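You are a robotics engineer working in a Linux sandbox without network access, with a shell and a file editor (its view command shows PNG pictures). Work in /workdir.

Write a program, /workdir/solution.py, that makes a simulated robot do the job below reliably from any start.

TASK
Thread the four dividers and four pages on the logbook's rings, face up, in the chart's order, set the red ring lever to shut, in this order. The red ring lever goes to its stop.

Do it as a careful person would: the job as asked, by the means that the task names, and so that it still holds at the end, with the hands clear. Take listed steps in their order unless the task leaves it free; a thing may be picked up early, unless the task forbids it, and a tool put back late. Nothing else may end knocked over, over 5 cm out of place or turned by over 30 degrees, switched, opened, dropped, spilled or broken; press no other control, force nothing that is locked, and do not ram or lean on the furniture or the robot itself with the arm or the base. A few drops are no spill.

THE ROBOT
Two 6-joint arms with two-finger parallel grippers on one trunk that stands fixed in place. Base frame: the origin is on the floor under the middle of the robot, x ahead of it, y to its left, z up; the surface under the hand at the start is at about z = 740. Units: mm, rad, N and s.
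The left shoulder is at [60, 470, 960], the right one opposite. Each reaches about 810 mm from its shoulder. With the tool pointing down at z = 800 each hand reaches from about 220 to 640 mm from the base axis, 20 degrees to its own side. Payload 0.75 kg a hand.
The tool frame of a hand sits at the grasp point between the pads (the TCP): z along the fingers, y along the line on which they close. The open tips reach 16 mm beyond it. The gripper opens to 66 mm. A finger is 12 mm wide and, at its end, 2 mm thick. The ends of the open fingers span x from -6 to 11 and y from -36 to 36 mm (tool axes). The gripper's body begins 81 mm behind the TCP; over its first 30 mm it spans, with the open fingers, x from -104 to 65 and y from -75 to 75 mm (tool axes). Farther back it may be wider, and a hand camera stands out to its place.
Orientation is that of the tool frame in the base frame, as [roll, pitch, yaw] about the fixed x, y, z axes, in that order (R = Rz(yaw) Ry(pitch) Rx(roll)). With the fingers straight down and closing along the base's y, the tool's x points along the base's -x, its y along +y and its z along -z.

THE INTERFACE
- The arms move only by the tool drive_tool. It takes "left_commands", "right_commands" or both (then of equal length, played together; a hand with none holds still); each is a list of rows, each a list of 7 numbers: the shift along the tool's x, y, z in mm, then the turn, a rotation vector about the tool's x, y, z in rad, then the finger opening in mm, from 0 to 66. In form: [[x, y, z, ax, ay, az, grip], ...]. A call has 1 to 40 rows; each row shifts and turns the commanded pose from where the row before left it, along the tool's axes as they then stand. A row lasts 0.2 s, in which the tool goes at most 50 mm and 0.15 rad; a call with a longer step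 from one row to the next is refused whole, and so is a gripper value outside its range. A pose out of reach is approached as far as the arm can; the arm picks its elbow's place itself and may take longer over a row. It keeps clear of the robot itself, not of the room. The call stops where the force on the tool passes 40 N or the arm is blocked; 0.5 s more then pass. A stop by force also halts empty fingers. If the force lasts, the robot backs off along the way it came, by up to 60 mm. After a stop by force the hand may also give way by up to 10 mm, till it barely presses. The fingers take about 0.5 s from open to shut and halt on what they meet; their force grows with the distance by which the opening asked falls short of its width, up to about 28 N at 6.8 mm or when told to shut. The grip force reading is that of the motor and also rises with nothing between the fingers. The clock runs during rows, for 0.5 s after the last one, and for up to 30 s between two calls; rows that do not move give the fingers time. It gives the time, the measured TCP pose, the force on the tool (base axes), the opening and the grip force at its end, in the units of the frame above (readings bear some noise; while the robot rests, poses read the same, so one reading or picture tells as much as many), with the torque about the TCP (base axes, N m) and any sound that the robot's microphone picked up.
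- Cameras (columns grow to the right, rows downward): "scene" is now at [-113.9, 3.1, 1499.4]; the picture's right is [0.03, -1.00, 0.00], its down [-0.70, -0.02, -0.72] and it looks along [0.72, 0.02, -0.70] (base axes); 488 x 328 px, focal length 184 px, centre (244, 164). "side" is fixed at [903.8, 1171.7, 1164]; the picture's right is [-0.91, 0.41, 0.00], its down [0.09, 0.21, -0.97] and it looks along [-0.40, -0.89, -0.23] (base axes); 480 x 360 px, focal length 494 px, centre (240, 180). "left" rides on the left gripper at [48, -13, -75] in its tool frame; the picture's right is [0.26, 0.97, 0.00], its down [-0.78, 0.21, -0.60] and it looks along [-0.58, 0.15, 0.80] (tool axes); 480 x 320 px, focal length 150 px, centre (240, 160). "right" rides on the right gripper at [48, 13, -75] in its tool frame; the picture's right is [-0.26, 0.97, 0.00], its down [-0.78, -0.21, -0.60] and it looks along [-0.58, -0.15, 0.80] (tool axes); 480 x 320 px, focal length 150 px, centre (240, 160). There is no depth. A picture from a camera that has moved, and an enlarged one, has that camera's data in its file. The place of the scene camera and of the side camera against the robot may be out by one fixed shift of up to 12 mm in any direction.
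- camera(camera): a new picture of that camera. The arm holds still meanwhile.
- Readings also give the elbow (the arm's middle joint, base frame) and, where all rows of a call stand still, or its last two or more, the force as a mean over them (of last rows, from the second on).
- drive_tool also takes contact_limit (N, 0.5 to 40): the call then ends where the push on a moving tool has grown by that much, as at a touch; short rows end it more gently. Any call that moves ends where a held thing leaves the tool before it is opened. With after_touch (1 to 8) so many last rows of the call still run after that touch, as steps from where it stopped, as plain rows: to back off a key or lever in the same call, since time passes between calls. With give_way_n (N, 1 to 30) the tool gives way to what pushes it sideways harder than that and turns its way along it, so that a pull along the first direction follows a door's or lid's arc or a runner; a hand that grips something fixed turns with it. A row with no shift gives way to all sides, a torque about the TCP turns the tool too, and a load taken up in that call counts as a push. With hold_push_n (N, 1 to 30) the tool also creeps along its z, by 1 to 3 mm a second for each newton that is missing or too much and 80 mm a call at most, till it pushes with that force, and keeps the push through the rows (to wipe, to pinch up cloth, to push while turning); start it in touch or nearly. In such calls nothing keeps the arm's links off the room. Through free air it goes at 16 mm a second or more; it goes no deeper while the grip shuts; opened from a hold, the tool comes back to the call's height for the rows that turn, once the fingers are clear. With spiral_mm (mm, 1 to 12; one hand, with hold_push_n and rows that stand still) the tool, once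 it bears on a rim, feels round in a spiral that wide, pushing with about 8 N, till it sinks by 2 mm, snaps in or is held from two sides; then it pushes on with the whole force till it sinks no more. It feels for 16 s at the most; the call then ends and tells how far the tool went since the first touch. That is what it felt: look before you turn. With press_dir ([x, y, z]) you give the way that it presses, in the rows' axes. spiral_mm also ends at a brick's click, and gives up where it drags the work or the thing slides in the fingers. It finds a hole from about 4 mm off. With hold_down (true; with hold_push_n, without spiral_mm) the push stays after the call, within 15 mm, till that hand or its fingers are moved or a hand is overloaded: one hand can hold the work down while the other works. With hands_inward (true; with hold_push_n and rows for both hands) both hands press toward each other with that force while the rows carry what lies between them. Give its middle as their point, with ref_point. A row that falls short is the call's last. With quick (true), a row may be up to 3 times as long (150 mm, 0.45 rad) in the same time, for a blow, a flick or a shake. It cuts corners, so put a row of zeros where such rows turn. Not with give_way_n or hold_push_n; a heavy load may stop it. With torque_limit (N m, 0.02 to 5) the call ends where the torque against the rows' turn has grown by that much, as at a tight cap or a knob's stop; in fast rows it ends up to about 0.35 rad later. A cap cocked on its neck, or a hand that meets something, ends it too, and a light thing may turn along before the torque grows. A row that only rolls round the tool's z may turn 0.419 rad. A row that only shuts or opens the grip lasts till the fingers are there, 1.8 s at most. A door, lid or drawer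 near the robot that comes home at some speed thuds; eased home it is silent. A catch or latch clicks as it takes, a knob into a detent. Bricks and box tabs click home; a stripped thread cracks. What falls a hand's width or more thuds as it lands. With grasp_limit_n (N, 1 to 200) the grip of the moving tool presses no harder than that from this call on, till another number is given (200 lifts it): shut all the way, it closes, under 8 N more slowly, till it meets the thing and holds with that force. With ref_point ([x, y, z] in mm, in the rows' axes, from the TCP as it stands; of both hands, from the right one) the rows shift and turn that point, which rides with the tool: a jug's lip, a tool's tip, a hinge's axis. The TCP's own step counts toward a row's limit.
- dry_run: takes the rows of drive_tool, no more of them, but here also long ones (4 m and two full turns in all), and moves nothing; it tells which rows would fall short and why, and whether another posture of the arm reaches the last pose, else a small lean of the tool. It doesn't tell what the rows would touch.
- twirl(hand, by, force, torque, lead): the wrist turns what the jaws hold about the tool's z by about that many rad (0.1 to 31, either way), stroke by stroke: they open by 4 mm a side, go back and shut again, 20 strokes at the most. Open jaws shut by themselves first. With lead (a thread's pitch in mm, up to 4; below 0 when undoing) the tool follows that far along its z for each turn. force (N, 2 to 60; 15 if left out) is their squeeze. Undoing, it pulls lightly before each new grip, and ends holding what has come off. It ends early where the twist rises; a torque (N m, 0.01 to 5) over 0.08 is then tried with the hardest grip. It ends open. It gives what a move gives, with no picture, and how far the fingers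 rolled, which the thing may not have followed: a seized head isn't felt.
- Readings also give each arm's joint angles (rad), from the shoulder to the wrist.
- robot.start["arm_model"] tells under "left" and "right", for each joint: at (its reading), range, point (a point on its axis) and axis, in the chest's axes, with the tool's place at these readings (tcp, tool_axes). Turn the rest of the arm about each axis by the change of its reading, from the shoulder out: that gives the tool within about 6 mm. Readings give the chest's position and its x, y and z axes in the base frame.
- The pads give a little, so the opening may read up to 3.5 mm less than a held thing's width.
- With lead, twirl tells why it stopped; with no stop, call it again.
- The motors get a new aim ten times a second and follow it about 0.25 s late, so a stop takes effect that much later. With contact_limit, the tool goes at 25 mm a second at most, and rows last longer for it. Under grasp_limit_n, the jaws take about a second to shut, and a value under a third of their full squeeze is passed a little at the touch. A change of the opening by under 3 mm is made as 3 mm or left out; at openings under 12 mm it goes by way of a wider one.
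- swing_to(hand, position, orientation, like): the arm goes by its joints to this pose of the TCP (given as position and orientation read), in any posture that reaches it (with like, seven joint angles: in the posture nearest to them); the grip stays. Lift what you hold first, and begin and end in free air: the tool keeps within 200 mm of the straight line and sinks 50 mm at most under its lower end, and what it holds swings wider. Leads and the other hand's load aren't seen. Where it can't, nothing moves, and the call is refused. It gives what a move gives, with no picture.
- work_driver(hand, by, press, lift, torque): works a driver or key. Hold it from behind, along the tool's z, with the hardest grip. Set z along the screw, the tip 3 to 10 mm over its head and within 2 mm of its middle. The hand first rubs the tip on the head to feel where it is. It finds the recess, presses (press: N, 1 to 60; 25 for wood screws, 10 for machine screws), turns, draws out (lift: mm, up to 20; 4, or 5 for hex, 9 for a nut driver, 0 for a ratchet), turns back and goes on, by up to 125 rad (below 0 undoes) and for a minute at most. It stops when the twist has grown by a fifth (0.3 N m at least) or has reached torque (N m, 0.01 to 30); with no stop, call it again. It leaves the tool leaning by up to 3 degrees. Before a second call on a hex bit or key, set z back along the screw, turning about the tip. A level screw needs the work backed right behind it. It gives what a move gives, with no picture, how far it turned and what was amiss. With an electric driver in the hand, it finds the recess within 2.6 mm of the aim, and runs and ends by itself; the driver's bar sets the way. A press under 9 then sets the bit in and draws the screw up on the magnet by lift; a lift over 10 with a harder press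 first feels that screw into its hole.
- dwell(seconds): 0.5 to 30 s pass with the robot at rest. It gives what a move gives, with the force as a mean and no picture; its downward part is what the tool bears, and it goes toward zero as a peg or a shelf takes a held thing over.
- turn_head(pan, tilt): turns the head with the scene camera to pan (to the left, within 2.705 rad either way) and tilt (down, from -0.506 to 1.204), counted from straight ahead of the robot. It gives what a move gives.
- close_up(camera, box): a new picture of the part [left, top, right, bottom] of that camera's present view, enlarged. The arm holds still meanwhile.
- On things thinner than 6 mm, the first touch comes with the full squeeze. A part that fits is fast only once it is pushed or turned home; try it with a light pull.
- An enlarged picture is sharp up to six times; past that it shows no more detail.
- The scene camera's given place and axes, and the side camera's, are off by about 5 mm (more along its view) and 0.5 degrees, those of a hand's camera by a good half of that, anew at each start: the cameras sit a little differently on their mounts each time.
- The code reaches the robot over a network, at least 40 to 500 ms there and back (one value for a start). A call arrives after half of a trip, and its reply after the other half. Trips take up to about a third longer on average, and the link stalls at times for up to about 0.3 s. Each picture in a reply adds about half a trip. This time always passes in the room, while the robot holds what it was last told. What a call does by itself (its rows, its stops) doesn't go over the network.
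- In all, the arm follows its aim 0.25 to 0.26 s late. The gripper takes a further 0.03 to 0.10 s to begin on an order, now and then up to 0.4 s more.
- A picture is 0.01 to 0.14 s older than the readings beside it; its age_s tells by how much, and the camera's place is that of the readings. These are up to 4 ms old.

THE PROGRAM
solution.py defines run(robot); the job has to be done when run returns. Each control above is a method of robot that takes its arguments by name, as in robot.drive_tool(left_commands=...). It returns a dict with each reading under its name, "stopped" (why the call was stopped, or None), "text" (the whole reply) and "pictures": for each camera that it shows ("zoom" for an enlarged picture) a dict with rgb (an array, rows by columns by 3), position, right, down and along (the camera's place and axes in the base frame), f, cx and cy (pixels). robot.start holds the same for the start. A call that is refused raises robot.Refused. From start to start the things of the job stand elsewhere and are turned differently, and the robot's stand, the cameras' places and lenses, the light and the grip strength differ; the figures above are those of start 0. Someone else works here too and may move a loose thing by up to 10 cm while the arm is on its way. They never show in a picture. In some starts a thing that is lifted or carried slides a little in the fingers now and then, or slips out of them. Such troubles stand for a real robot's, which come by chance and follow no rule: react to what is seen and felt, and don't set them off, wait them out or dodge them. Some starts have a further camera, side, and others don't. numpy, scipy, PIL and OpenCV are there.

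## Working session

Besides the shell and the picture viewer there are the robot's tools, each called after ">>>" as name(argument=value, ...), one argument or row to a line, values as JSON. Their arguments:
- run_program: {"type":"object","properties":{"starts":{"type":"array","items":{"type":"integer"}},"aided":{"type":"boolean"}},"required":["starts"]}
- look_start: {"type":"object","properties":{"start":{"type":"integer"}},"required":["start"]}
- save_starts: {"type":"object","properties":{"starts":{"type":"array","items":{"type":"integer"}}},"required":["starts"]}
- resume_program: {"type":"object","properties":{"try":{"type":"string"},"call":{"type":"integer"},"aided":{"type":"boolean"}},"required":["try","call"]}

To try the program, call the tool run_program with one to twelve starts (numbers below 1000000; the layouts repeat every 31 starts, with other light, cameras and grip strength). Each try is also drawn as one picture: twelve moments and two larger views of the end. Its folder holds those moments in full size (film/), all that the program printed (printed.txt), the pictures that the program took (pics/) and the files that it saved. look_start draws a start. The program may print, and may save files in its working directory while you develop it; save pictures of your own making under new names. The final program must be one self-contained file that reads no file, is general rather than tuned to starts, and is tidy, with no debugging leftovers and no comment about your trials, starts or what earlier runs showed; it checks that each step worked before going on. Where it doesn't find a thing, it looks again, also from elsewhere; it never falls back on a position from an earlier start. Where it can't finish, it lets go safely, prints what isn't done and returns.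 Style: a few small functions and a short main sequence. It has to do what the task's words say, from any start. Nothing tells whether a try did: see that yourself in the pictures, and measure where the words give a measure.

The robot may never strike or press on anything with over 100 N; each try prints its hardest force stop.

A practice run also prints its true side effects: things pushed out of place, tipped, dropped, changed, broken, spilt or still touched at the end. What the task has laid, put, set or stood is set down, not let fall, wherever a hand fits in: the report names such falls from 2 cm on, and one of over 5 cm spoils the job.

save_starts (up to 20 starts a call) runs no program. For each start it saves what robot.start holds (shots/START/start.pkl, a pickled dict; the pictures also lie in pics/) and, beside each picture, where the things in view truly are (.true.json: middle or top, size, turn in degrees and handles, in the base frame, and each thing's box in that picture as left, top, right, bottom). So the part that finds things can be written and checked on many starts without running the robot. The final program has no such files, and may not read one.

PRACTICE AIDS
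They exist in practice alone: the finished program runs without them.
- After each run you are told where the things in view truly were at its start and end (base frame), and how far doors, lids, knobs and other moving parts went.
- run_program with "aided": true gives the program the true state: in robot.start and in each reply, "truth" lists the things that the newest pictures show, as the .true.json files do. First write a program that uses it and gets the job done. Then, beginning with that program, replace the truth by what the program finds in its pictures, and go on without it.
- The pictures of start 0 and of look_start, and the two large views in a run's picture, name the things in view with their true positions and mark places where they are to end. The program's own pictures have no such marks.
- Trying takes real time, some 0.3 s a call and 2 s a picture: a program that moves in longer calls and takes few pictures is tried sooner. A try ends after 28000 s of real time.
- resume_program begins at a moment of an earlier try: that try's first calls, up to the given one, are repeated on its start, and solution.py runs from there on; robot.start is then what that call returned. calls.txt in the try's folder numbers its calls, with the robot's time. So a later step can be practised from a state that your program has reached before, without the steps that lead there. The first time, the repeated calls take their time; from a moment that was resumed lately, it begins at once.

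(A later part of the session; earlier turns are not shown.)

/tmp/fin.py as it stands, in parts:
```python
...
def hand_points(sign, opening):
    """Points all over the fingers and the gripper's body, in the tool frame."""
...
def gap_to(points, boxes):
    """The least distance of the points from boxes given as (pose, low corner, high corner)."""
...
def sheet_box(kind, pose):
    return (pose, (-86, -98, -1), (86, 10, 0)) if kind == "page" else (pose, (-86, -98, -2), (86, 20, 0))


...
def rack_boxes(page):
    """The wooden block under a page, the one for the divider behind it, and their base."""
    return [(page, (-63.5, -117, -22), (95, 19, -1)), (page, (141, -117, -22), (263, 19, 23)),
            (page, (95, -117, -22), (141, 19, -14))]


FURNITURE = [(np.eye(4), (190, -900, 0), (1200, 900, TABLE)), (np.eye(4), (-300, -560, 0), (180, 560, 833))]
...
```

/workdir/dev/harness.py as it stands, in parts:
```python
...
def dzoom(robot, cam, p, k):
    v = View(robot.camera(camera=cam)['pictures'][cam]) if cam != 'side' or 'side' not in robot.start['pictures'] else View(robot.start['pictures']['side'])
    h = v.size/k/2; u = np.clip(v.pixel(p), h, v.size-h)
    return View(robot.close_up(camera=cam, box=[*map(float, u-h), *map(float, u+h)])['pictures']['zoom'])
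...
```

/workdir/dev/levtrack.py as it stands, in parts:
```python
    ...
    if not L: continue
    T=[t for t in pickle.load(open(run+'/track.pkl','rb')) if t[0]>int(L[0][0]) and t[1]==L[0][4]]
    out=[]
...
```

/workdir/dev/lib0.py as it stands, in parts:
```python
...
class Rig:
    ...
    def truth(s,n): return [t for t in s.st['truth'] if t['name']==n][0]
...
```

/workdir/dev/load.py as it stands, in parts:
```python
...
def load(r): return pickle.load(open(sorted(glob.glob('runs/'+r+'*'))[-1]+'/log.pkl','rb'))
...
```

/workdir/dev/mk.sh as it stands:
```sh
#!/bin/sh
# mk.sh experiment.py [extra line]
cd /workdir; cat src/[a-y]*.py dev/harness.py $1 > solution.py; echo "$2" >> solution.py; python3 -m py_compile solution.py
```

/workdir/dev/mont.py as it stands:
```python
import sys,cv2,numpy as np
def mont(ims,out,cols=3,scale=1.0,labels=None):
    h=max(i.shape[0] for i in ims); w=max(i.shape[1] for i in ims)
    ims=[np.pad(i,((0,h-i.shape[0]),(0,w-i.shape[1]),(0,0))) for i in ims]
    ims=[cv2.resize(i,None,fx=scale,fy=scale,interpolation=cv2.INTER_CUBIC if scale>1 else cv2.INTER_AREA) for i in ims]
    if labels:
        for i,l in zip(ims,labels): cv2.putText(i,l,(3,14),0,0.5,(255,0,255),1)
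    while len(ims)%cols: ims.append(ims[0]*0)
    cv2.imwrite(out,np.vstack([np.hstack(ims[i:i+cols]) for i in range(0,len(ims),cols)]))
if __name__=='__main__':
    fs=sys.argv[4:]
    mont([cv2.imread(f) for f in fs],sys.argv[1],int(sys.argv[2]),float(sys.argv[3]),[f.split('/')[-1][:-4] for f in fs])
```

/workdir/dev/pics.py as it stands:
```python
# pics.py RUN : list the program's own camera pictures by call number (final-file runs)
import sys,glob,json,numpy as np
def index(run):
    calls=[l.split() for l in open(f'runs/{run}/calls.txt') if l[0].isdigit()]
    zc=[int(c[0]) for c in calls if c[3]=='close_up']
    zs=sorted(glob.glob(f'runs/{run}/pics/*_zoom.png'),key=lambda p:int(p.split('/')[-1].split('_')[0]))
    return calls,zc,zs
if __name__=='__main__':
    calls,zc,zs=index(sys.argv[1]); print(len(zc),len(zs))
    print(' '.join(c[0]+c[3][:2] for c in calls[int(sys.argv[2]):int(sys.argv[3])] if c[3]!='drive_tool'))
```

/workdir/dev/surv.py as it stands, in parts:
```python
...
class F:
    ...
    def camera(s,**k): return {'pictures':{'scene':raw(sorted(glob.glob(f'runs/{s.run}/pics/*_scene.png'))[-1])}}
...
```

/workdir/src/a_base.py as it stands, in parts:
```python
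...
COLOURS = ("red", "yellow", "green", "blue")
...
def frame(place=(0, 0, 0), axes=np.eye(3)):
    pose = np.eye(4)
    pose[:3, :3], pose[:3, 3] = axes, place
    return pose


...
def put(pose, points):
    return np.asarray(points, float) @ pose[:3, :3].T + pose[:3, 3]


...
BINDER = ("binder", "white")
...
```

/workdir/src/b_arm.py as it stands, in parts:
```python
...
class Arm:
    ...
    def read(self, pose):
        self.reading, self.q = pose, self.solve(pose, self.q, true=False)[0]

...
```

View /tmp/a.png

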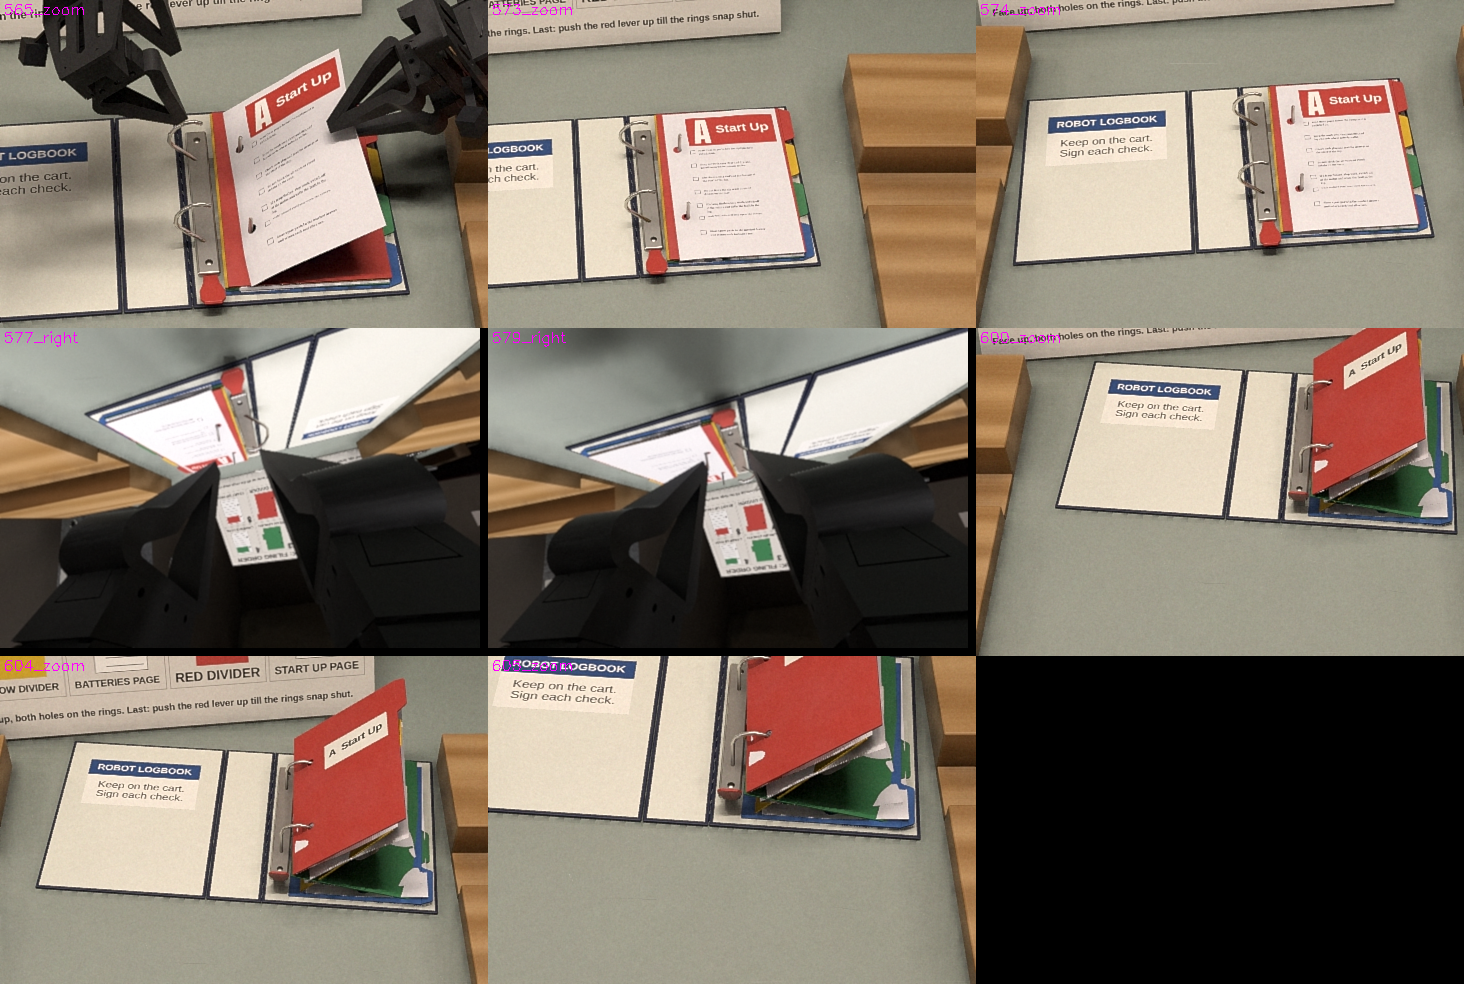

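```bash
cd /workdir && export OPENBLAS_NUM_THREADS=1; cat runs/059_start190223/printed.txt; python3 dev/pics.py 059_start190223 0 130; ls runs/058_start259917 runs/058_start259917/film; cat dev/e20.py dev/e18.py; cat dev/harness.py
```

```text
A step was broken off, because the blue page is not to be seen
A step was broken off, because the blue page is not to be seen
A step was broken off, because the blue page is not to be seen
A step was broken off, because the blue page is not to be seen
A step was broken off, because the blue page is not to be seen
Stopped, because a step failed again and again. Not done: the blue page, the green divider, the green page, the yellow divider, the yellow page, the red divider, the red page, the ring lever.
92 92
1tu 2ca 7tu 8cl 9tu 10cl 11cl 12cl 13cl 14cl 15cl 16cl 17cl 18cl 19tu 20cl 21tu 22cl 23dr 25ca 27ca 38ca 39ca 40cl 48dr 50cl 51ca 53ca 54cl 55cl 58cl 59cl 63cl 64cl 66cl 67cl 70cl 71cl 74cl 75cl 79cl 80cl 82cl 83cl 89cl 90cl 91cl 92tu 93cl 94tu 95cl 96cl 97tu 98cl 99tu 100cl 101cl 102tu 103cl 104tu 105cl 106cl 109sw 112sw 113cl 114cl 115cl 116tu 117cl 118tu 119cl 120cl 121tu 122cl 123tu 124cl 125cl 126tu 127cl 128tu 129cl 130cl
runs/058_start259917:
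calls.txt
dbg.txt
film
film.png
log.pkl
pics
printed.txt
solution.py
track.pkl

runs/058_start259917/film:
00_0s.png
01_6s.png
02_17s.png
03_22s.png
04_28s.png
05_35s.png
06_47s.png
07_54s.png
08_59s.png
09_65s.png
10_70s.png
11_71s.png
def exp(robot):
    st = robot.start; p = np.array(st['right_position'])
    print(p, st['right_orientation'], st['right_width'], st['right_gripper_force'])
    dzoom(robot, 'scene', p + (0, 40, 0), 4)
    robot.camera(camera='right'); robot.camera(camera='left')
    print(robot.truth['blue divider'])
SNAP = False
def lever_snap(job, goal):
    r = job.left.robot; B = job.places[BINDER]
    r.camera(camera='scene')
    if r.truth: debug('lever', r.truth['red ring lever'].get('now'), r.truth['logbook binder']['centre'], r.truth['logbook binder']['yaw'])
def exp(robot):
    job = Job(robot)
    job.achieve(job.look_around, lambda: job.order)
    job.scene.places = job.places = {BINDER: job.places[BINDER]}
    lever_snap(job, None)
    job.achieve(job.shut_rings, job.rings_are_shut)

# ---- dev harness
import pickle, time, os, traceback
np.set_printoptions(precision=1, suppress=True, linewidth=200)
LOG = []
PAGE_NAMES = {'shut down page': 'blue', 'cameras page': 'green', 'batteries page': 'yellow', 'start up page': 'red'}
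def draw_fit(v, T, E, k=2, gam=.7):
    im = cv2.resize((255*(np.clip(v.rgb[..., ::-1],0,255)/255.)**gam).astype(np.uint8), None, fx=k, fy=k, interpolation=cv2.INTER_CUBIC)
    im[cv2.resize(v.free, im.shape[1::-1]) < .5, 0] = 120
    g, U, n, seen = match_edges(v, T, E, 2)
    for u, a, w in zip(v.pixel(E[:, :3], T), g, U):
        if abs(u).max() < 2000: cv2.circle(im, tuple(int(t) for t in np.round(u*k*16-8)), 18, (0, 255, 0) if a and np.linalg.norm(u-w) < 1.2 else (255, 0, 255), -1, cv2.LINE_AA, 4)
    return im
QUIET = set()
DBG = []
def debug(*a, show=None):
    if a[0] in QUIET: return
    DBG.append(' '.join(map(str, (len(LOG),) + a)))
    for i, part in enumerate(show or []):
        cv2.imwrite(f'fit{len(LOG):03d}_{a[0]}_{i}.jpg', draw_fit(*part))
class Spy:
    def __init__(s, robot):
        s._r = robot; s.start = robot.start; s.Refused = robot.Refused; s.truth = {t['name']: t for t in robot.start.get('truth', [])}
    def __getattr__(s, name):
        def f(**k):
            r = getattr(s._r, name)(**k); LOG.append((name, k, r))
            s.truth.update({t['name']: t for t in r.get('truth', [])})
            if r['stopped']: print(len(LOG), 'STOPPED', r['stopped'])
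            for line in r['text'].split('\n'):
                if 'sound' in line or 'heard' in line: print(len(LOG), line)
            return r
        return f
def true_places(truth):
    P = {}
    for n, t in truth.items():
        if n in PAGE_NAMES:
            c = np.array(t['own_corners']); d = c[3]+c[2]-c[0]-c[1]; a = np.arctan2(d[1], d[0])
            P['page', PAGE_NAMES[n]] = flat(*c.mean(0)[:2], a, LEVEL['page']) @ frame((0, 44, 0))
        elif 'divider' in n:
            P['divider', n.split()[0]] = flat(*t['centre'][:2], np.radians(t['yaw']+90), LEVEL['divider']) @ frame((0, 44, 0))
        elif 'binder' in n:
            P[BINDER] = flat(*t['centre'][:2], np.radians(t['yaw']+90), LEVEL['binder']) @ frame((0, 32, 0))
    return P
def dzoom(robot, cam, p, k):
    v = View(robot.camera(camera=cam)['pictures'][cam]) if cam != 'side' or 'side' not in robot.start['pictures'] else View(robot.start['pictures']['side'])
    h = v.size/k/2; u = np.clip(v.pixel(p), h, v.size-h)
    return View(robot.close_up(camera=cam, box=[*map(float, u-h), *map(float, u+h)])['pictures']['zoom'])
main_run = run
def run(robot):
    robot = Spy(robot)
    try: exp(robot)
    except Trouble as t: print(len(LOG), 'TROUBLE', t, traceback.extract_tb(t.__traceback__)[2].name)
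    except Exception: traceback.print_exc(-2, file=__import__('sys').stdout)
    finally: open('dbg.txt', 'w').write('\n'.join(DBG)+'\n'); pickle.dump(TRACK, open('track.pkl', 'wb')); pickle.dump((robot.start, LOG), open('log.pkl', 'wb'))
def tname(th): return {v: k for k, v in PAGE_NAMES.items()}[th[1]] if th[0] == 'page' else th[1]+' divider'
SNAP = True
def snap(job, th, S=None):
    if not SNAP: return
    r = job.robot; t = r.truth[tname(th)]; p = np.array(t['centre'])
    v = job.scene.view(p, 4.5)
    if 'side' in r.start['pictures']: dzoom(r, 'side', p, 3.5)
    t = r.truth[tname(th)]
    debug('snap', th, np.array(t.get('own_corners', t['centre'])).astype(int).tolist(), t.get('yaw'), t.get('tilt'), 'w', job.left.width, job.right.width, show=None if S is None else [(v, v.pose, placed(S, OUTLINE[th]))])

def lever_snap(job, goal):
    r = job.robot; B = job.places[BINDER]; p = put(B, (-80, 32, 20))
    job.scene.view(p, 6)
    if 'side' in r.start['pictures']: dzoom(r, 'side', p, 6)
    r.camera(camera='right')
    debug('lever', put(inv(B) @ job.right.pose, TIP - (0, 33, 0)), job.right.force, r.truth['red ring lever'].get('now'), r.truth['logbook binder']['centre'], r.truth['logbook binder']['yaw'])
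TRACK = []; JOB = []
_play = Arm.play
def play(self, postures, **k):
    try: _play(self, postures, **k)
    finally: TRACK.append((len(LOG), self.side, self.pose, self.opening, self.errors.copy(), dict(JOB[0].places) if JOB and hasattr(JOB[0], 'places') else {}))
Arm.play = play
_init = Job.__init__
def init(self, robot): _init(self, robot); JOB.append(self)
Job.__init__ = init
def pick_snap(job, arm, th): pass

def yaw_of(pose): return np.arctan2(pose[1, 0], pose[0, 0])
def _ray(self, pixels): return np.insert((np.asarray(pixels, float) - self.centre) / self.f, 2, 1, axis=-1) @ self.pose[:3, :3].T
def _on_level(self, pixels, z):
    ray = self.ray(pixels); return self.pose[:3, 3] + ray * (z - self.pose[2, 3]) / ray[..., 2:]
View.ray, View.on_level = _ray, _on_level
```

View /workdir/runs/059_start190223/film.png

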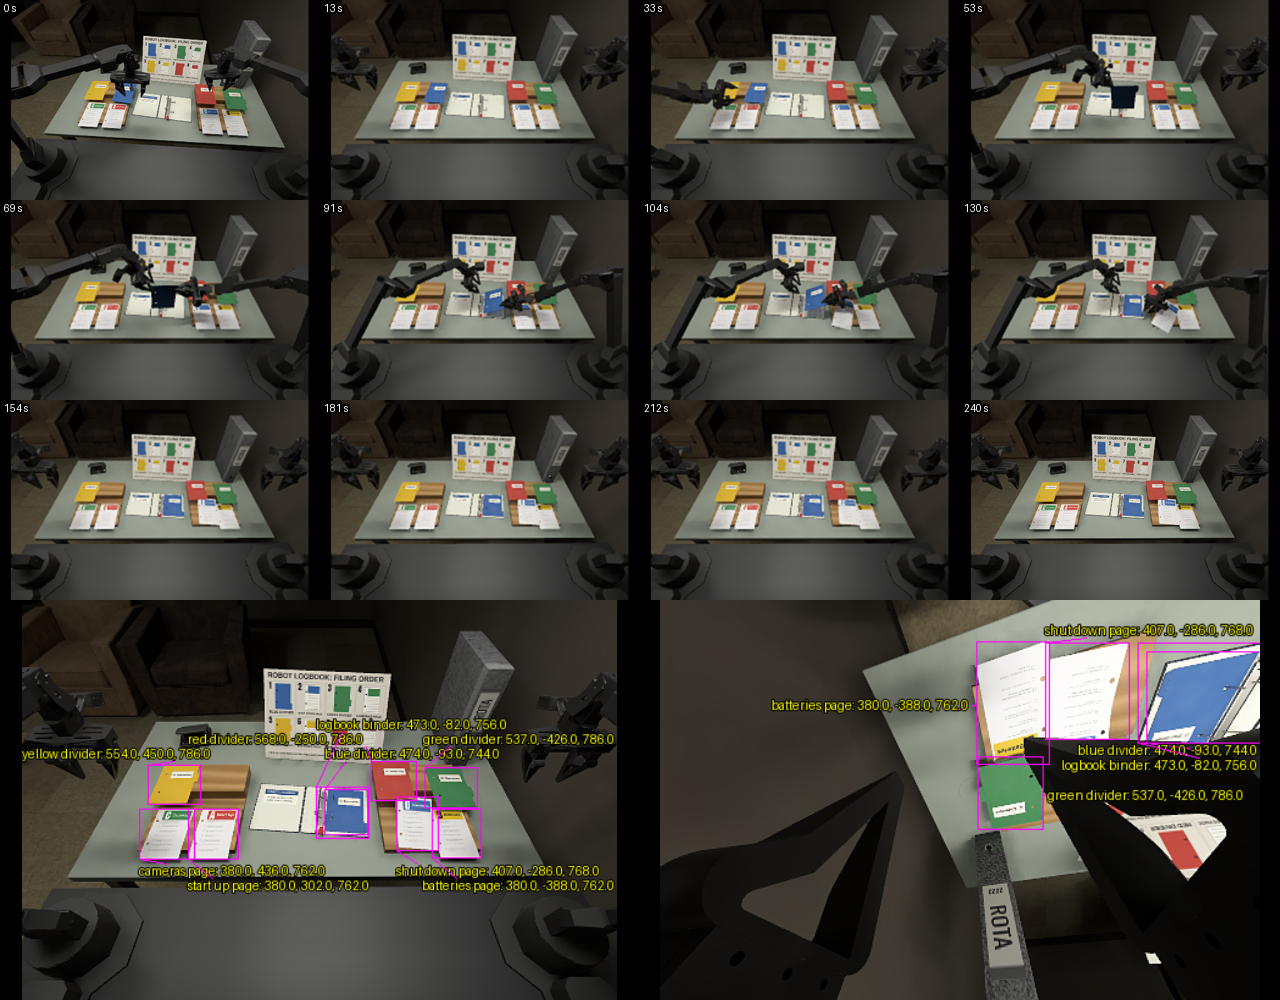

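```bash
cd /workdir && export OPENBLAS_NUM_THREADS=1; ls runs/059_start190223/film; sed -n 44,92p runs/059_start190223/calls.txt | tr '\n' ';'; python3 - <<'E'
import cv2,glob,numpy as np
fs=sorted(glob.glob('runs/059_start190223/film/*.png'))
ims=[]
for f in fs[4:10]:
    im=cv2.imread(f); print(im.shape)
    h,w=im.shape[:2]
    c=im[int(.3*h):int(.75*h),int(.45*w):int(.85*w)]
    c=(255*(c/255.)**.7).astype(np.uint8)
    c=cv2.resize(c,(560,int(560*c.shape[0]/c.shape[1])),interpolation=cv2.INTER_CUBIC)
    cv2.putText(c,f.split('/')[-1],(5,15),0,.5,(255,0,255))
    ims.append(c)
cv2.imwrite('/tmp/a.png',np.vstack([np.hstack(ims[:3]),np.hstack(ims[3:])]))
E
```

```text
00_0s.png
01_13s.png
02_33s.png
03_53s.png
04_69s.png
05_91s.png
06_104s.png
07_130s.png
08_154s.png
09_181s.png
10_212s.png
11_240s.png
44 67.4 s drive_tool;45 69.3 s drive_tool;46 70.5 s drive_tool;47 73.9 s drive_tool;48 74.1 s dry_run;49 79.8 s drive_tool;50 79.9 s close_up;51 80.3 s camera;52 82.4 s drive_tool;53 82.6 s camera;54 83.5 s close_up;55 83.8 s close_up;56 85.8 s drive_tool;57 88.1 s drive_tool;58 88.2 s close_up;59 88.5 s close_up;60 91.2 s drive_tool;61 92.6 s drive_tool;62 94.1 s drive_tool;63 94.2 s close_up;64 94.5 s close_up;65 98.6 s drive_tool;66 98.7 s close_up;67 98.9 s close_up;68 102.8 s drive_tool;69 104.1 s drive_tool;70 104.2 s close_up;71 104.4 s close_up;72 106.8 s drive_tool;73 109.1 s drive_tool;74 109.3 s close_up;75 109.5 s close_up;76 112.1 s drive_tool;77 113.6 s drive_tool;78 115.0 s drive_tool;79 115.2 s close_up;80 115.5 s close_up;81 119.6 s drive_tool;82 119.7 s close_up;83 119.9 s close_up;84 122.3 s drive_tool;85 130.2 s drive_tool;86 131.8 s drive_tool;87 135.5 s drive_tool;88 138.0 s drive_tool;89 138.1 s close_up;90 138.5 s close_up;91 138.8 s close_up;92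 140.1 s turn_head;(400, 640, 3)
(400, 640, 3)
(400, 640, 3)
(400, 640, 3)
(400, 640, 3)
(400, 640, 3)
```

View /tmp/a.png

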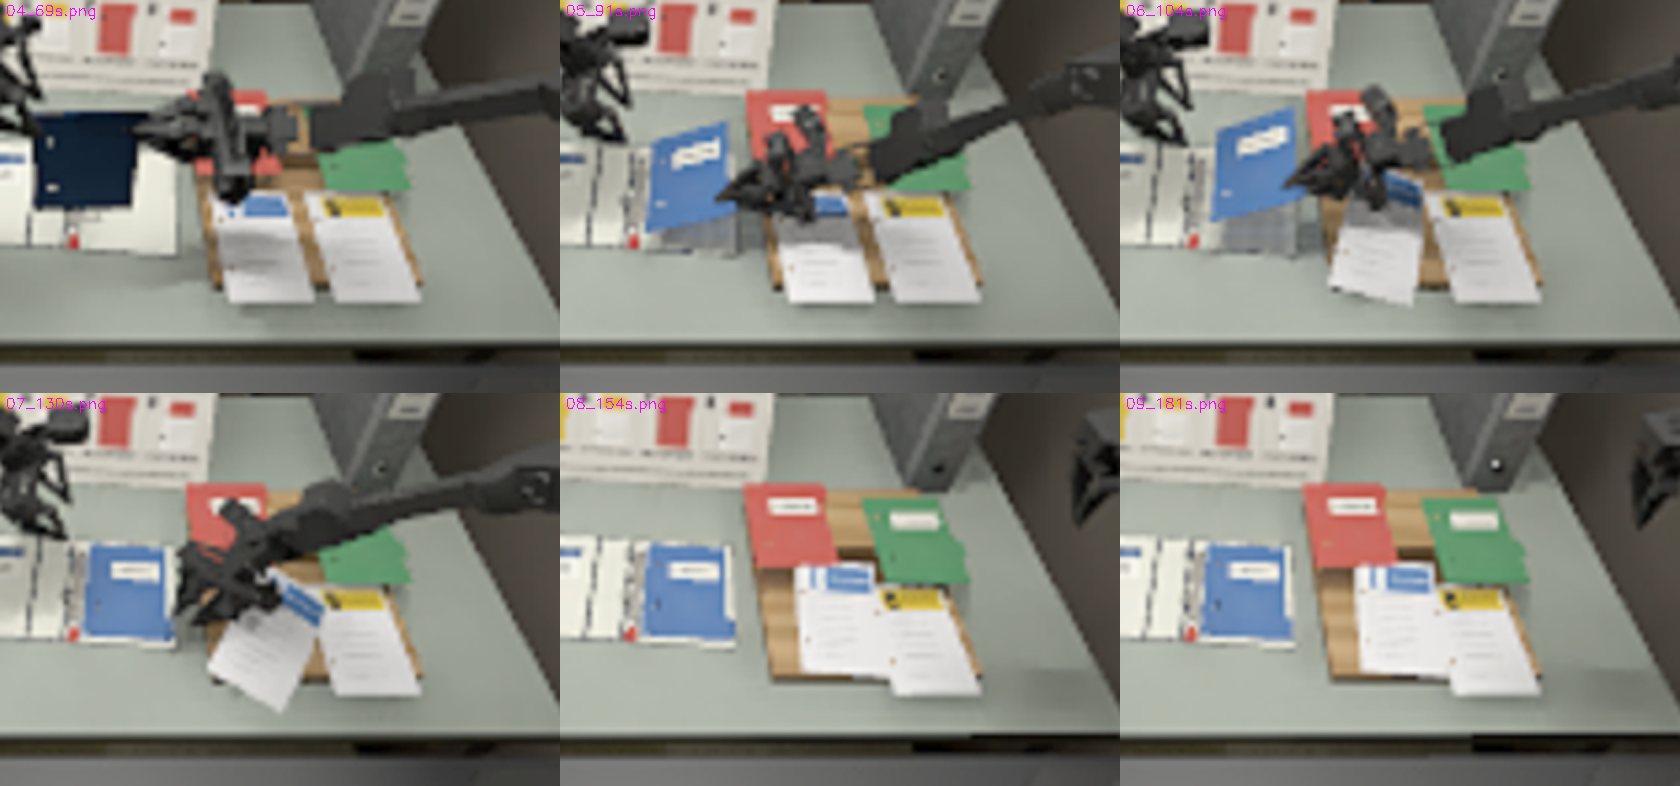

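```bash
cd /workdir && cat > dev/e21.py <<'E'
def exp(robot):
    st = robot.start; p = np.array(st['right_position'])
    print(p, st['right_orientation'], st['right_width'], st['right_force'])
    T = frame(p, Rotation.from_euler('xyz', st['right_orientation']).as_matrix())
    q = put(T, (0, -75, -92)); print('rail end as read', q)
    dzoom(robot, 'scene', q, 6)
    try: dzoom(robot, 'side', q, 6)
    except Exception as e: print(e)
    dzoom(robot, 'left', q, 4)
    robot.camera(camera='right')
    print(robot.truth['shut down page'])
E
sh dev/mk.sh dev/e21.py
```

```text
(no output)
```

>>> resume_program(
  try="059_start190223",
  call=65,
  aided=true,
)

```text
start 190223: the program ran to its end; ended at 100 s after 7 calls; force stops 0; side effects: log divider is still touched; log page is still touched; picture: runs/060_start190223/film.png
truly, at the start (base frame, mm): blue divider middle [546.0, 267.0, 786.0], turned -96.0 degrees; shut down page middle [380.0, -254.0, 762.0], its own corners [[295.0, -204.0, 761.0], [294.0, -312.0, 762.0], [465.0, -312.0, 762.0], [465.0, -204.0, 762.0]], 100% lying open; green divider middle [537.0, -426.0, 786.0], turned -90.0 degrees; cameras page middle [380.0, 436.0, 762.0], its own corners [[295.0, 486.0, 761.0], [295.0, 378.0, 761.0], [465.0, 378.0, 762.0], [465.0, 486.0, 762.0]], 100% lying open; yellow divider middle [554.0, 450.0, 786.0], turned -89.0 degrees; batteries page middle [380.0, -388.0, 762.0], its own corners [[295.0, -338.0, 761.0], [295.0, -446.0, 761.0], [465.0, -446.0, 762.0], [465.0, -338.0, 762.0]], 100% lying open; red divider middle [568.0, -250.0, 786.0], turned -90.0 degrees; start up page middle [380.0, 302.0, 762.0], its own corners [[295.0, 352.0, 761.0], [295.0, 244.0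, 761.0], [465.0, 244.0, 762.0], [465.0, 352.0, 762.0]], 100% lying open; logbook binder middle [473.0, -83.0, 756.0], turned -95.0 degrees; red ring lever middle [392.0, -12.0, 751.0], turned to 45.0 degrees (shut 0.0, open 45.0); logbook ring bow middle [480.0, -6.0, 774.0], turned to 45.0 degrees (shut 0.0, open 45.0); logbook front cover middle [491.0, 121.0, 741.0], turned to -0.0 degrees (shut 90.0, open 0.0); logbook spine middle [482.0, 19.0, 741.0], turned to -0.0 degrees (shut 90.0, open 0.0)
truly, at the end (base frame, mm): blue divider middle [474.0, -89.0, 775.0], turned -95.0 degrees; shut down page middle [381.0, -254.0, 762.0], its own corners [[296.0, -203.0, 761.0], [295.0, -311.0, 762.0], [466.0, -312.0, 762.0], [467.0, -204.0, 763.0]], 100% lying open; green divider middle [537.0, -426.0, 786.0], turned -90.0 degrees; cameras page middle [380.0, 436.0, 762.0], its own corners [[295.0, 486.0, 761.0], [295.0, 378.0, 761.0], [465.0, 378.0, 762.0], [465.0, 486.0, 762.0]], 100% lying open; yellow divider middle [554.0, 450.0, 786.0], turned -89.0 degrees; batteries page middle [380.0, -388.0, 762.0], its own corners [[295.0, -338.0, 761.0], [295.0, -446.0, 761.0], [465.0, -446.0, 762.0], [465.0, -338.0, 762.0]], 100% lying open; red divider middle [568.0, -250.0, 786.0], turned -90.0 degrees; start up page middle [380.0, 302.0, 762.0], its own corners [[295.0, 352.0, 761.0], [295.0, 244.0, 761.0], [465.0, 244.0, 762.0], [465.0, 352.0, 762.0]], 100% lying open; logbook binder middle [473.0, -82.0, 756.0], turned -95.0 degrees; red ring lever middle [392.0, -11.0, 751.0], turned to 45.0 degrees (shut 0.0, open 45.0); logbook ring bow middle [480.0, -5.0, 774.0], turned to 45.0 degrees (shut 0.0, open 45.0); logbook spine middle [482.0, 20.0, 741.0], turned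 to -0.0 degrees (shut 90.0, open 0.0); logbook front cover middle [491.0, 122.0, 741.0], turned to -0.0 degrees (shut 90.0, open 0.0); filing chart middle [797.0, -28.0, 873.0], turned -95.0 degrees
truly, parts that move: red ring lever turns from 0 (shut) to 45 (open) degrees: 45 at the start, 45 to 45 on the way, 45 at the end; logbook ring bow turns from 0 (shut) to 45 (open) degrees: 45 at the start, 45 to 45 on the way, 45 at the end; logbook front cover turns from 90 (shut) to 0 (open) degrees: -0 at the start, -0 to -0 on the way, -0 at the end; logbook spine turns from 90 (shut) to 0 (open) degrees: -0 at the start, -0 to -0 on the way, -0 at the end; hole punch lever turns from 0 (shut) to 16 (open) degrees: -0 at the start, -0 to -0 on the way, -0 at the end
[ 434.5 -137.4  805. ] [1.988, -0.083, 2.943] 0.3 [2.5, 1.1, -0.1]
rail end as read [ 409.4 -249.1  773.8]
{'name': 'shut down page', 'centre': [381.0, -254.0, 762.0], 'corners': [[466.0, -312.0, 762.0], [467.0, -204.0, 763.0], [296.0, -203.0, 761.0], [295.0, -311.0, 762.0]], 'top_z': 763.0, 'own_corners': [[296.0, -203.0, 761.0], [295.0, -311.0, 762.0], [466.0, -312.0, 762.0], [467.0, -204.0, 763.0]], 'lies_open': 1.0}
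```

```bash
cd /workdir && export OPENBLAS_NUM_THREADS=1; d=runs/060_start190223/pics; ls $d | grep png | tail -8; python3 dev/mont.py /tmp/a.png 3 1.1 $(ls $d/*zoom.png | tail -3) $(ls $d/*right.png | tail -1); python3 - <<'E'
import cv2,numpy as np
im=cv2.imread('/tmp/a.png'); cv2.imwrite('/tmp/a.png',(255*(im/255.)**.6).astype(np.uint8))
E
```

```text
083_scene.png
084_zoom.png
085_side.png
086_zoom.png
087_left.png
088_zoom.png
089_right.png
```

View /tmp/a.png

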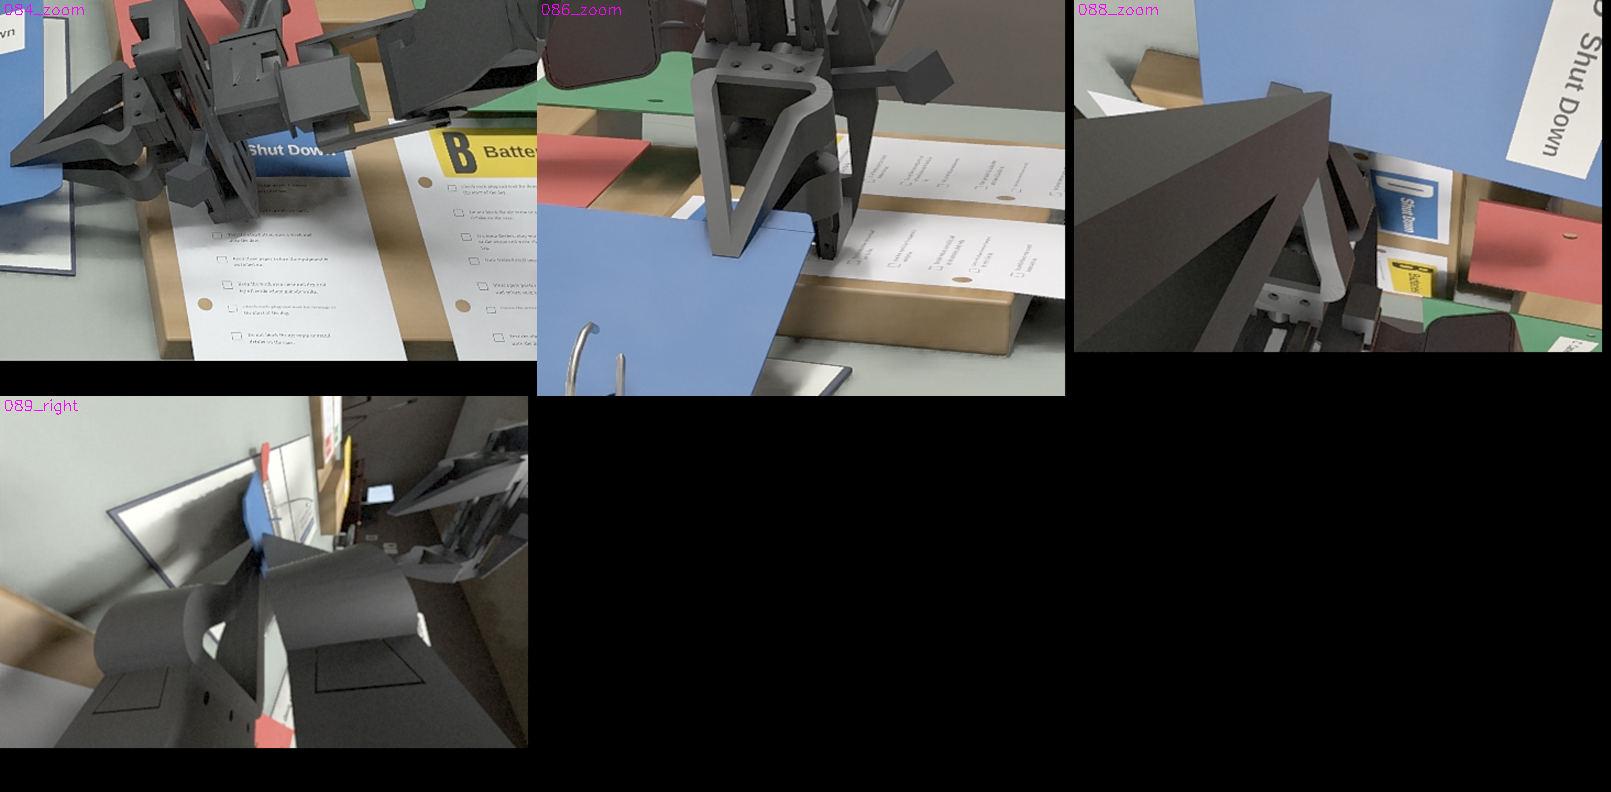

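```bash
cd /workdir && export OPENBLAS_NUM_THREADS=1; cat dev/load.py | head -40; cat dev/final.py; ls runs | cut -c1-3 | sort | uniq -c | tail -22; grep -n "" runs/056_start1099/dbg.txt | sed -n 1,70p | cut -c1-170
```

```text
import sys,pickle,glob; sys.path.insert(0,'dev')
for f in sorted(glob.glob('src/[a-y]*.py')): exec(compile(open(f).read(),f,'exec'))
exec(open('dev/harness.py').read())
from mont import mont
def load(r): return pickle.load(open(sorted(glob.glob('runs/'+r+'*'))[-1]+'/log.pkl','rb'))
def pic(log,i): return View(list(log[i-1][2]['pictures'].values())[0])
def unpack(t):
    v=View.__new__(View); v.rgb,v.pose,v.f,v.centre=t; v.size=np.array(v.rgb.shape[1::-1]); v.free=np.ones(v.rgb.shape[:2],np.float32); return v
def debug(*a,show=None): print(*a)
import glob,re,sys
text=''.join(open(f).read() for f in sorted(glob.glob('/workdir/src/[a-y]*.py')))
lines=[l for l in text.split('\n') if not re.match(r'\s*(debug|lever_snap|pick_snap)\(',l) and not l.endswith('# debug')]
out='\n'.join(lines)
assert 'debug' not in out and 'snap' not in out and 'LOG' not in out
compile(out,'solution.py','exec')
open(sys.argv[1] if len(sys.argv)>1 else '/workdir/solution.py','w').write(out)
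print(len(lines),'lines; longest',max(map(len,lines)))
      8 032
      1 033
      8 034
      1 035
      1 036
      1 037
      8 038
     12 039
      3 040
      4 041
     12 042
      1 043
      1 044
      1 045
      8 046
     12 047
     10 048
     12 056
     12 057
      1 058
     12 059
      1 060
1:3 empty 0.0
2:5 empty 0.0
3:10 check ('divider', 'red') 0.66 [-0.2 -0.6  0.2]
4:11 check ('divider', 'yellow') 0.61 [1.6 0.1 0. ]
5:12 check ('divider', 'green') 0.82 [0.8 0.3 0.2]
6:13 check ('divider', 'blue') 0.84 [ 1.  -0.4  0.6]
7:14 check ('page', 'red') 1.0 [-0.  -0.1  0. ]
8:15 check ('page', 'yellow') 0.73 [ 0.2 -0.1  0.1]
9:16 check ('page', 'green') 0.89 [-0.9  0.2  0.3]
10:17 check ('page', 'blue') 0.85 [0.1 0.1 0. ]
11:17 survey [ 0.5 -1.3 -4.2  0.1 -0.1  0.1] 0.956081081081081
12:18 check ('binder', 'white') 0.99 [ 3.7  1.5 -0. ]
13:18 survey [ 0.6 -2.1 -5.   0.1 -0.1  0.1] 0.9661016949152542
14:22 check ('divider', 'blue') 0.88 [ 0. -0.  0.]
15:23 grip ('divider', 'blue') (30, 36, 0) 34 28.2
16:25 fix left [ 3.6  5.5 -3.8 -0.7 -0.5 -1. ] 0.6 262 285
17:27 fix left [ 2.   1.6 -0.4 -0.1  0.5 -0.2] 1.1 178 203
18:27 target 0.98 [ 0.   0.3 -0. ]
19:40 fix left [ 0.6  0.9  4.6 -0.2  0.3  0.2] 1.0 198 219
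20:41 fix right [-1.9  5.1 -9.7 -3.7 -0.   1. ] 1.2 264 315
21:42 sheet [ 0.4 -1.3 -4.4  0.6 -0.4  0.5 -0.  -0.   0.   0.  -0.   0. ] 0.87
22:46 width 0.6 0.6
23:50 watch 190
24:52 check ('binder', 'white') 0.79 [-0.  0.  0.]
25:53 fix left [ 0.6 -4.3 -1.1 -0.7 -0.3  0.1] 1.3 213 259
26:55 fix right [-1.   2.4  0.2  0.1 -0.2  0.6] 1.4 360 408
27:57 binder [ 0.1  0.1 -0.   0.3 -0.1  0.8] 0.9
28:57 sheet [ 1.1  2.7 -1.4 -0.2  1.3  2.8  0.   0.  -0.  -0.  -0.  -0. ] 0.91
29:57 rims [-0.   0.   0.1 -0.8 -0.   0.4] [[12, 9], [15, 13]]
30:57 holes [-4.4 -1.7 45.8 -5.3  1.4 43.3]
31:57 pitch 26
32:61 binder [-0.  -0.1 -0.   0.2 -0.2  0.7] 0.89
33:61 sheet [-1.4 -1.7 -2.   0.1  0.3  0.2 -0.   0.   0.  -0.  -0.   0. ] 0.91
34:61 rims [-0.1 -0.2 -0.1 -0.1 -0.2 -0.2] [[13, 9], [15, 9]]
35:61 holes [-2.6 -1.3 15.8 -2.5 -1.2 14.4]
36:65 binder [ 0.  -0.   0.   0.2 -0.3  0.4] 0.89
37:65 sheet [-0.3  0.1  0.  -0.   0.1 -0.  -0.  -0.   0.  -0.  -0.   0. ] 0.91
38:65 rims [-0.1 -0.3  0.   0.1 -0.1 -0.2] [[16, 8], [16, 9]]
39:65 holes [-0.  -0.   6.1  0.1 -0.   5.4]
40:68 binder [ 0.   0.   0.   0.2 -0.2  0.3] 0.88
41:68 sheet [-0.1 -0.6 -0.8 -0.2 -0.1  0.1 -0.  -0.   0.  -0.  -0.   0. ] 0.88
42:68 rims [ 0.1 -0.4  1.  -0.3 -0.3  1.6] [[14, 8], [11, 9]]
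43:68 holes [  0.2   1.2 -17.   -0.2   1.6 -15.8]
44:68 HOLES ('divider', 'blue') 0 [  0.2   1.2 -17.   -0.2   1.6 -15.8] -20.1
45:72 binder [-0.   0.1 -0.   0.2 -0.   0.4] 0.9
46:72 sheet [-0.6 -1.6 -0.6  0.   0.   0.1 -0.   0.   0.  -0.  -0.   0. ] 0.92
47:72 rims [ 0.  -0.4  0.1 -0.5 -0.1  0.4] [[16, 8], [16, 16]]
48:72 holes [-10.3  -4.7  29.6 -11.1  -1.4  24.6]
49:72 pitch 27
50:76 binder [-0.  -0.   0.   0.1 -0.   0.4] 0.89
51:76 sheet [-0.7  0.  -1.4  0.2  0.1  0.1  0.  -0.   0.  -0.  -0.  -0. ] 0.9
52:76 rims [-0.1 -0.2  0.  -0.6 -0.3  0.4] [[14, 9], [16, 10]]
53:76 holes [-1.   1.3 16.1 -1.5  1.  15.7]
54:81 binder [ 0.   0.   0.   0.2 -0.2  0.5] 0.89
55:81 sheet [-0.2  0.1  0.1 -0.1  0.1  0.  -0.   0.   0.  -0.  -0.   0. ] 0.9
56:81 rims [-0.1 -0.3 -0.1 -0.2 -0.4  0.2] [[13, 9], [14, 9]]
57:81 holes [-0.5 -0.2  5.9 -0.6  0.   5.9]
58:84 binder [-0.3  1.5  0.   0.1 -0.1  0.3] 0.88
59:84 sheet [-0.5 -0.5 -0.7  0.5 -0.2  0.1 -0.  -0.   0.  -0.  -0.   0. ] 0.89
60:84 rims [ 0.1 -0.3  1.  -0.3 -0.4  1.5] [[12, 10], [12, 10]]
61:84 holes [ -1.2  -0.3 -19.   -1.6   0.1 -18.5]
62:84 HOLES ('divider', 'blue') 0 [ -1.2  -0.3 -19.   -1.6   0.1 -18.5] -19.9
63:84 pitch 48
64:84 lay [ -60. -103.   13.]
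65:90 check ('binder', 'white') 0.99 [-0.1 -0.1 -0. ]
66:91 check ('divider', 'blue') 0.88 [1.8 0.9 0.5]
67:92 check ('page', 'blue') 0.88 [ 0.7  0.2 -0.4]
68:93 grip ('page', 'blue') (66, 44, 30) 34 25.3
69:95 fix right [-4.9  2.2 -1.7 -0.4 -0.4 -0.2] 1.1 415 453
70:97 fix right [ 1.4 -2.4  0.4  0.3  0.2 -0.1] 1.0 241 262
```

```bash
cd /workdir && export OPENBLAS_NUM_THREADS=1; cat > dev/clear.py <<'E'
# clear.py RUNS : model clearance of the gripper's body at the end of each call
exec(open('dev/load.py').read())
import collections
rows=[]
for pre in sys.argv[1:]:
  for d in sorted(glob.glob(f'runs/{pre}_*')):
    if not os.path.exists(d+'/track.pkl'): continue
    T=pickle.load(open(d+'/track.pkl','rb')); D=[l.split() for l in open(d+'/dbg.txt') if l.strip()]
    P0=next(t[5] for t in T if len(t[5])==9)
    blocks=[b for c in COLOURS for b in rack_boxes(P0['page',c])]
    for n,side,pose,op,err,P in T:
        if not P: continue
        ph=[l for l in D if int(l[0])<n and l[1] in('grip','width','watch','pitch','lay','lever')]
        if not ph: continue
        g=[l for l in ph if l[1]=='grip'][-1]
        boxes=FURNITURE+blocks+[sheet_box(k[0],p) for k,p in P.items() if k!=BINDER]
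        f,b=hand_points(1 if side=='left' else -1,op)
        gaps=[gap_to(put(pose,b),[x]) for x in boxes]
        rows.append((ph[-1][1],g[2][2:5],side,min(gaps),gap_to(put(pose,f),FURNITURE+blocks),d[5:],n,9-len(P),int(np.argmin(gaps))))
G=collections.defaultdict(dict)
for r in rows:
    k=(r[5],r[7]); o=G[r[:3]].get(k)
    if o is None or r[3]<o[3]: G[r[:3]][k]=r
for k,v in sorted(G.items()):
    v=sorted(v.values(),key=lambda r:r[3]); print(k,len(v),np.percentile([r[3] for r in v],[0,5,10,25,50]))
    if v[0][3]<10:
        for r in v[:6]: print('    ',np.array(r[3:5]),r[5:])
E
python3 dev/clear.py 047 048 056
```

```text
Traceback (most recent call last):
  File "/workdir/dev/clear.py", line 9, in <module>
    P0=next(t[5] for t in T if len(t[5])==9)
StopIteration
```

```bash
cd /workdir && export OPENBLAS_NUM_THREADS=1; sed -i 's/    P0=next(t\[5\] for t in T if len(t\[5\])==9)/    P0=next((t[5] for t in T if len(t[5])==9),None)\n    if not P0: continue/' dev/clear.py; python3 dev/clear.py 047 048 056
```

```text
('grip', 'div', 'left') 126 [ 15.5  19.1  19.8  41.3 123.3]
('grip', 'div', 'right') 126 [ 18.6  20.3  21.   40.1 113.9]
('grip', 'pag', 'left') 126 [  9.7  15.2  15.5  16.2 124.7]
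     [ 9.7 18.3] ('048_start856999', 270, 3, 1)
     [10.4 18.7] ('048_start953405', 505, 7, 1)
     [13.3  6.2] ('056_start1099', 253, 3, 0)
     [14.3 14.6] ('048_start856999', 528, 7, 1)
     [14.4  5.5] ('048_start953405', 254, 3, 0)
     [14.9 18.1] ('056_start1094', 501, 7, 1)
('grip', 'pag', 'right') 126 [ 9.6 11.3 14.  16.2 57.6]
     [ 9.6 23.5] ('056_start1094', 81, 1, 1)
     [10.1 23.1] ('048_start245496', 93, 1, 1)
     [10.3 19.9] ('056_start1004', 83, 1, 1)
     [10.5 21.8] ('056_start1055', 80, 1, 1)
     [10.5 23. ] ('048_start731159', 89, 1, 1)
     [11.2  5.2] ('048_start953405', 97, 1, 1)
('lay', 'div', 'left') 84 [297.2 298.9 299.6 300.4 301.1]
('lay', 'div', 'right') 84 [3.5 6.  6.3 7.9 9.6]
     [ 3.5 20.2] ('056_start1106', 67, 1, 20)
     [ 3.6 28.3] ('056_start551752', 65, 1, 20)
     [ 4.8 18.6] ('056_start1094', 68, 1, 20)
     [ 4.9 21.2] ('056_start1106', 312, 5, 11)
     [ 5.9 41.3] ('056_start1004', 68, 1, 14)
     [ 6. 21.] ('048_start245496', 223, 3, 11)
('lay', 'pag', 'left') 84 [297.2 298.5 299.  300.1 300.9]
('lay', 'pag', 'right') 84 [ 1.9  5.1  6.3  9.2 11.3]
     [ 1.9 29.2] ('056_start1020', 591, 8, 12)
     [ 3.3 27.5] ('056_start1111', 144, 2, 14)
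     [ 3.3 22.2] ('048_start777041', 565, 8, 12)
     [ 4.1 27.1] ('048_start743774', 582, 8, 12)
     [ 5.1 31.6] ('048_start953405', 549, 8, 12)
     [ 5.1 31.7] ('048_start953405', 426, 6, 14)
('lever', 'pag', 'left') 5 [28.5 28.7 28.9 29.4 29.6]
('lever', 'pag', 'right') 17 [ 6.8 11.3 22.1 32.9 43.2]
     [ 6.8 22.4] ('056_start1106', 541, 8, 1)
     [12.4 22.9] ('048_start731159', 547, 8, 1)
     [28.6 22.2] ('056_start1094', 568, 8, 1)
     [30.9  7.4] ('056_start1004', 554, 8, 0)
     [32.9 20. ] ('048_start856999', 619, 8, 1)
     [34.6 24.4] ('048_start804191', 590, 8, 1)
('pitch', 'div', 'right') 84 [3.5 6.  6.1 7.6 9.3]
     [ 3.5 35.1] ('056_start1106', 64, 1, 20)
     [ 3.6 43.1] ('056_start551752', 62, 1, 20)
     [ 4.7 33.6] ('056_start1094', 65, 1, 20)
     [ 4.9 36.2] ('056_start1106', 309, 5, 11)
     [ 5.9 45.4] ('056_start1099', 66, 1, 20)
     [ 6.  46.6] ('056_start1018', 300, 3, 11)
('pitch', 'pag', 'right') 84 [ 1.9  4.3  5.3  8.6 10.9]
     [ 1.9 38.2] ('056_start1020', 588, 8, 12)
     [ 2.5 37.3] ('048_start777041', 559, 8, 12)
     [ 3. 38.] ('056_start1111', 138, 2, 14)
     [ 3.1 41. ] ('048_start743774', 576, 8, 12)
     [ 4.2 40.6] ('056_start1104', 135, 2, 14)
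     [ 4.8 53.9] ('056_start1020', 140, 2, 14)
('watch', 'div', 'left') 84 [110.9 120.  126.5 157.2 160.9]
('watch', 'div', 'right') 84 [46.3 48.4 49.4 59.3 72.2]
('watch', 'pag', 'left') 84 [111.2 120.  127.9 157.3 160.7]
('watch', 'pag', 'right') 84 [54.4 62.3 63.3 64.7 66.7]
('width', 'div', 'left') 84 [ 85.4 103.  105.7 108.7 180.5]
('width', 'div', 'right') 84 [ 86.4 102.7 107.9 112.8 116.2]
('width', 'pag', 'left') 84 [100.  112.7 113.8 115.4 139.2]
('width', 'pag', 'right') 84 [41.3 52.2 57.5 61.5 89.5]
```

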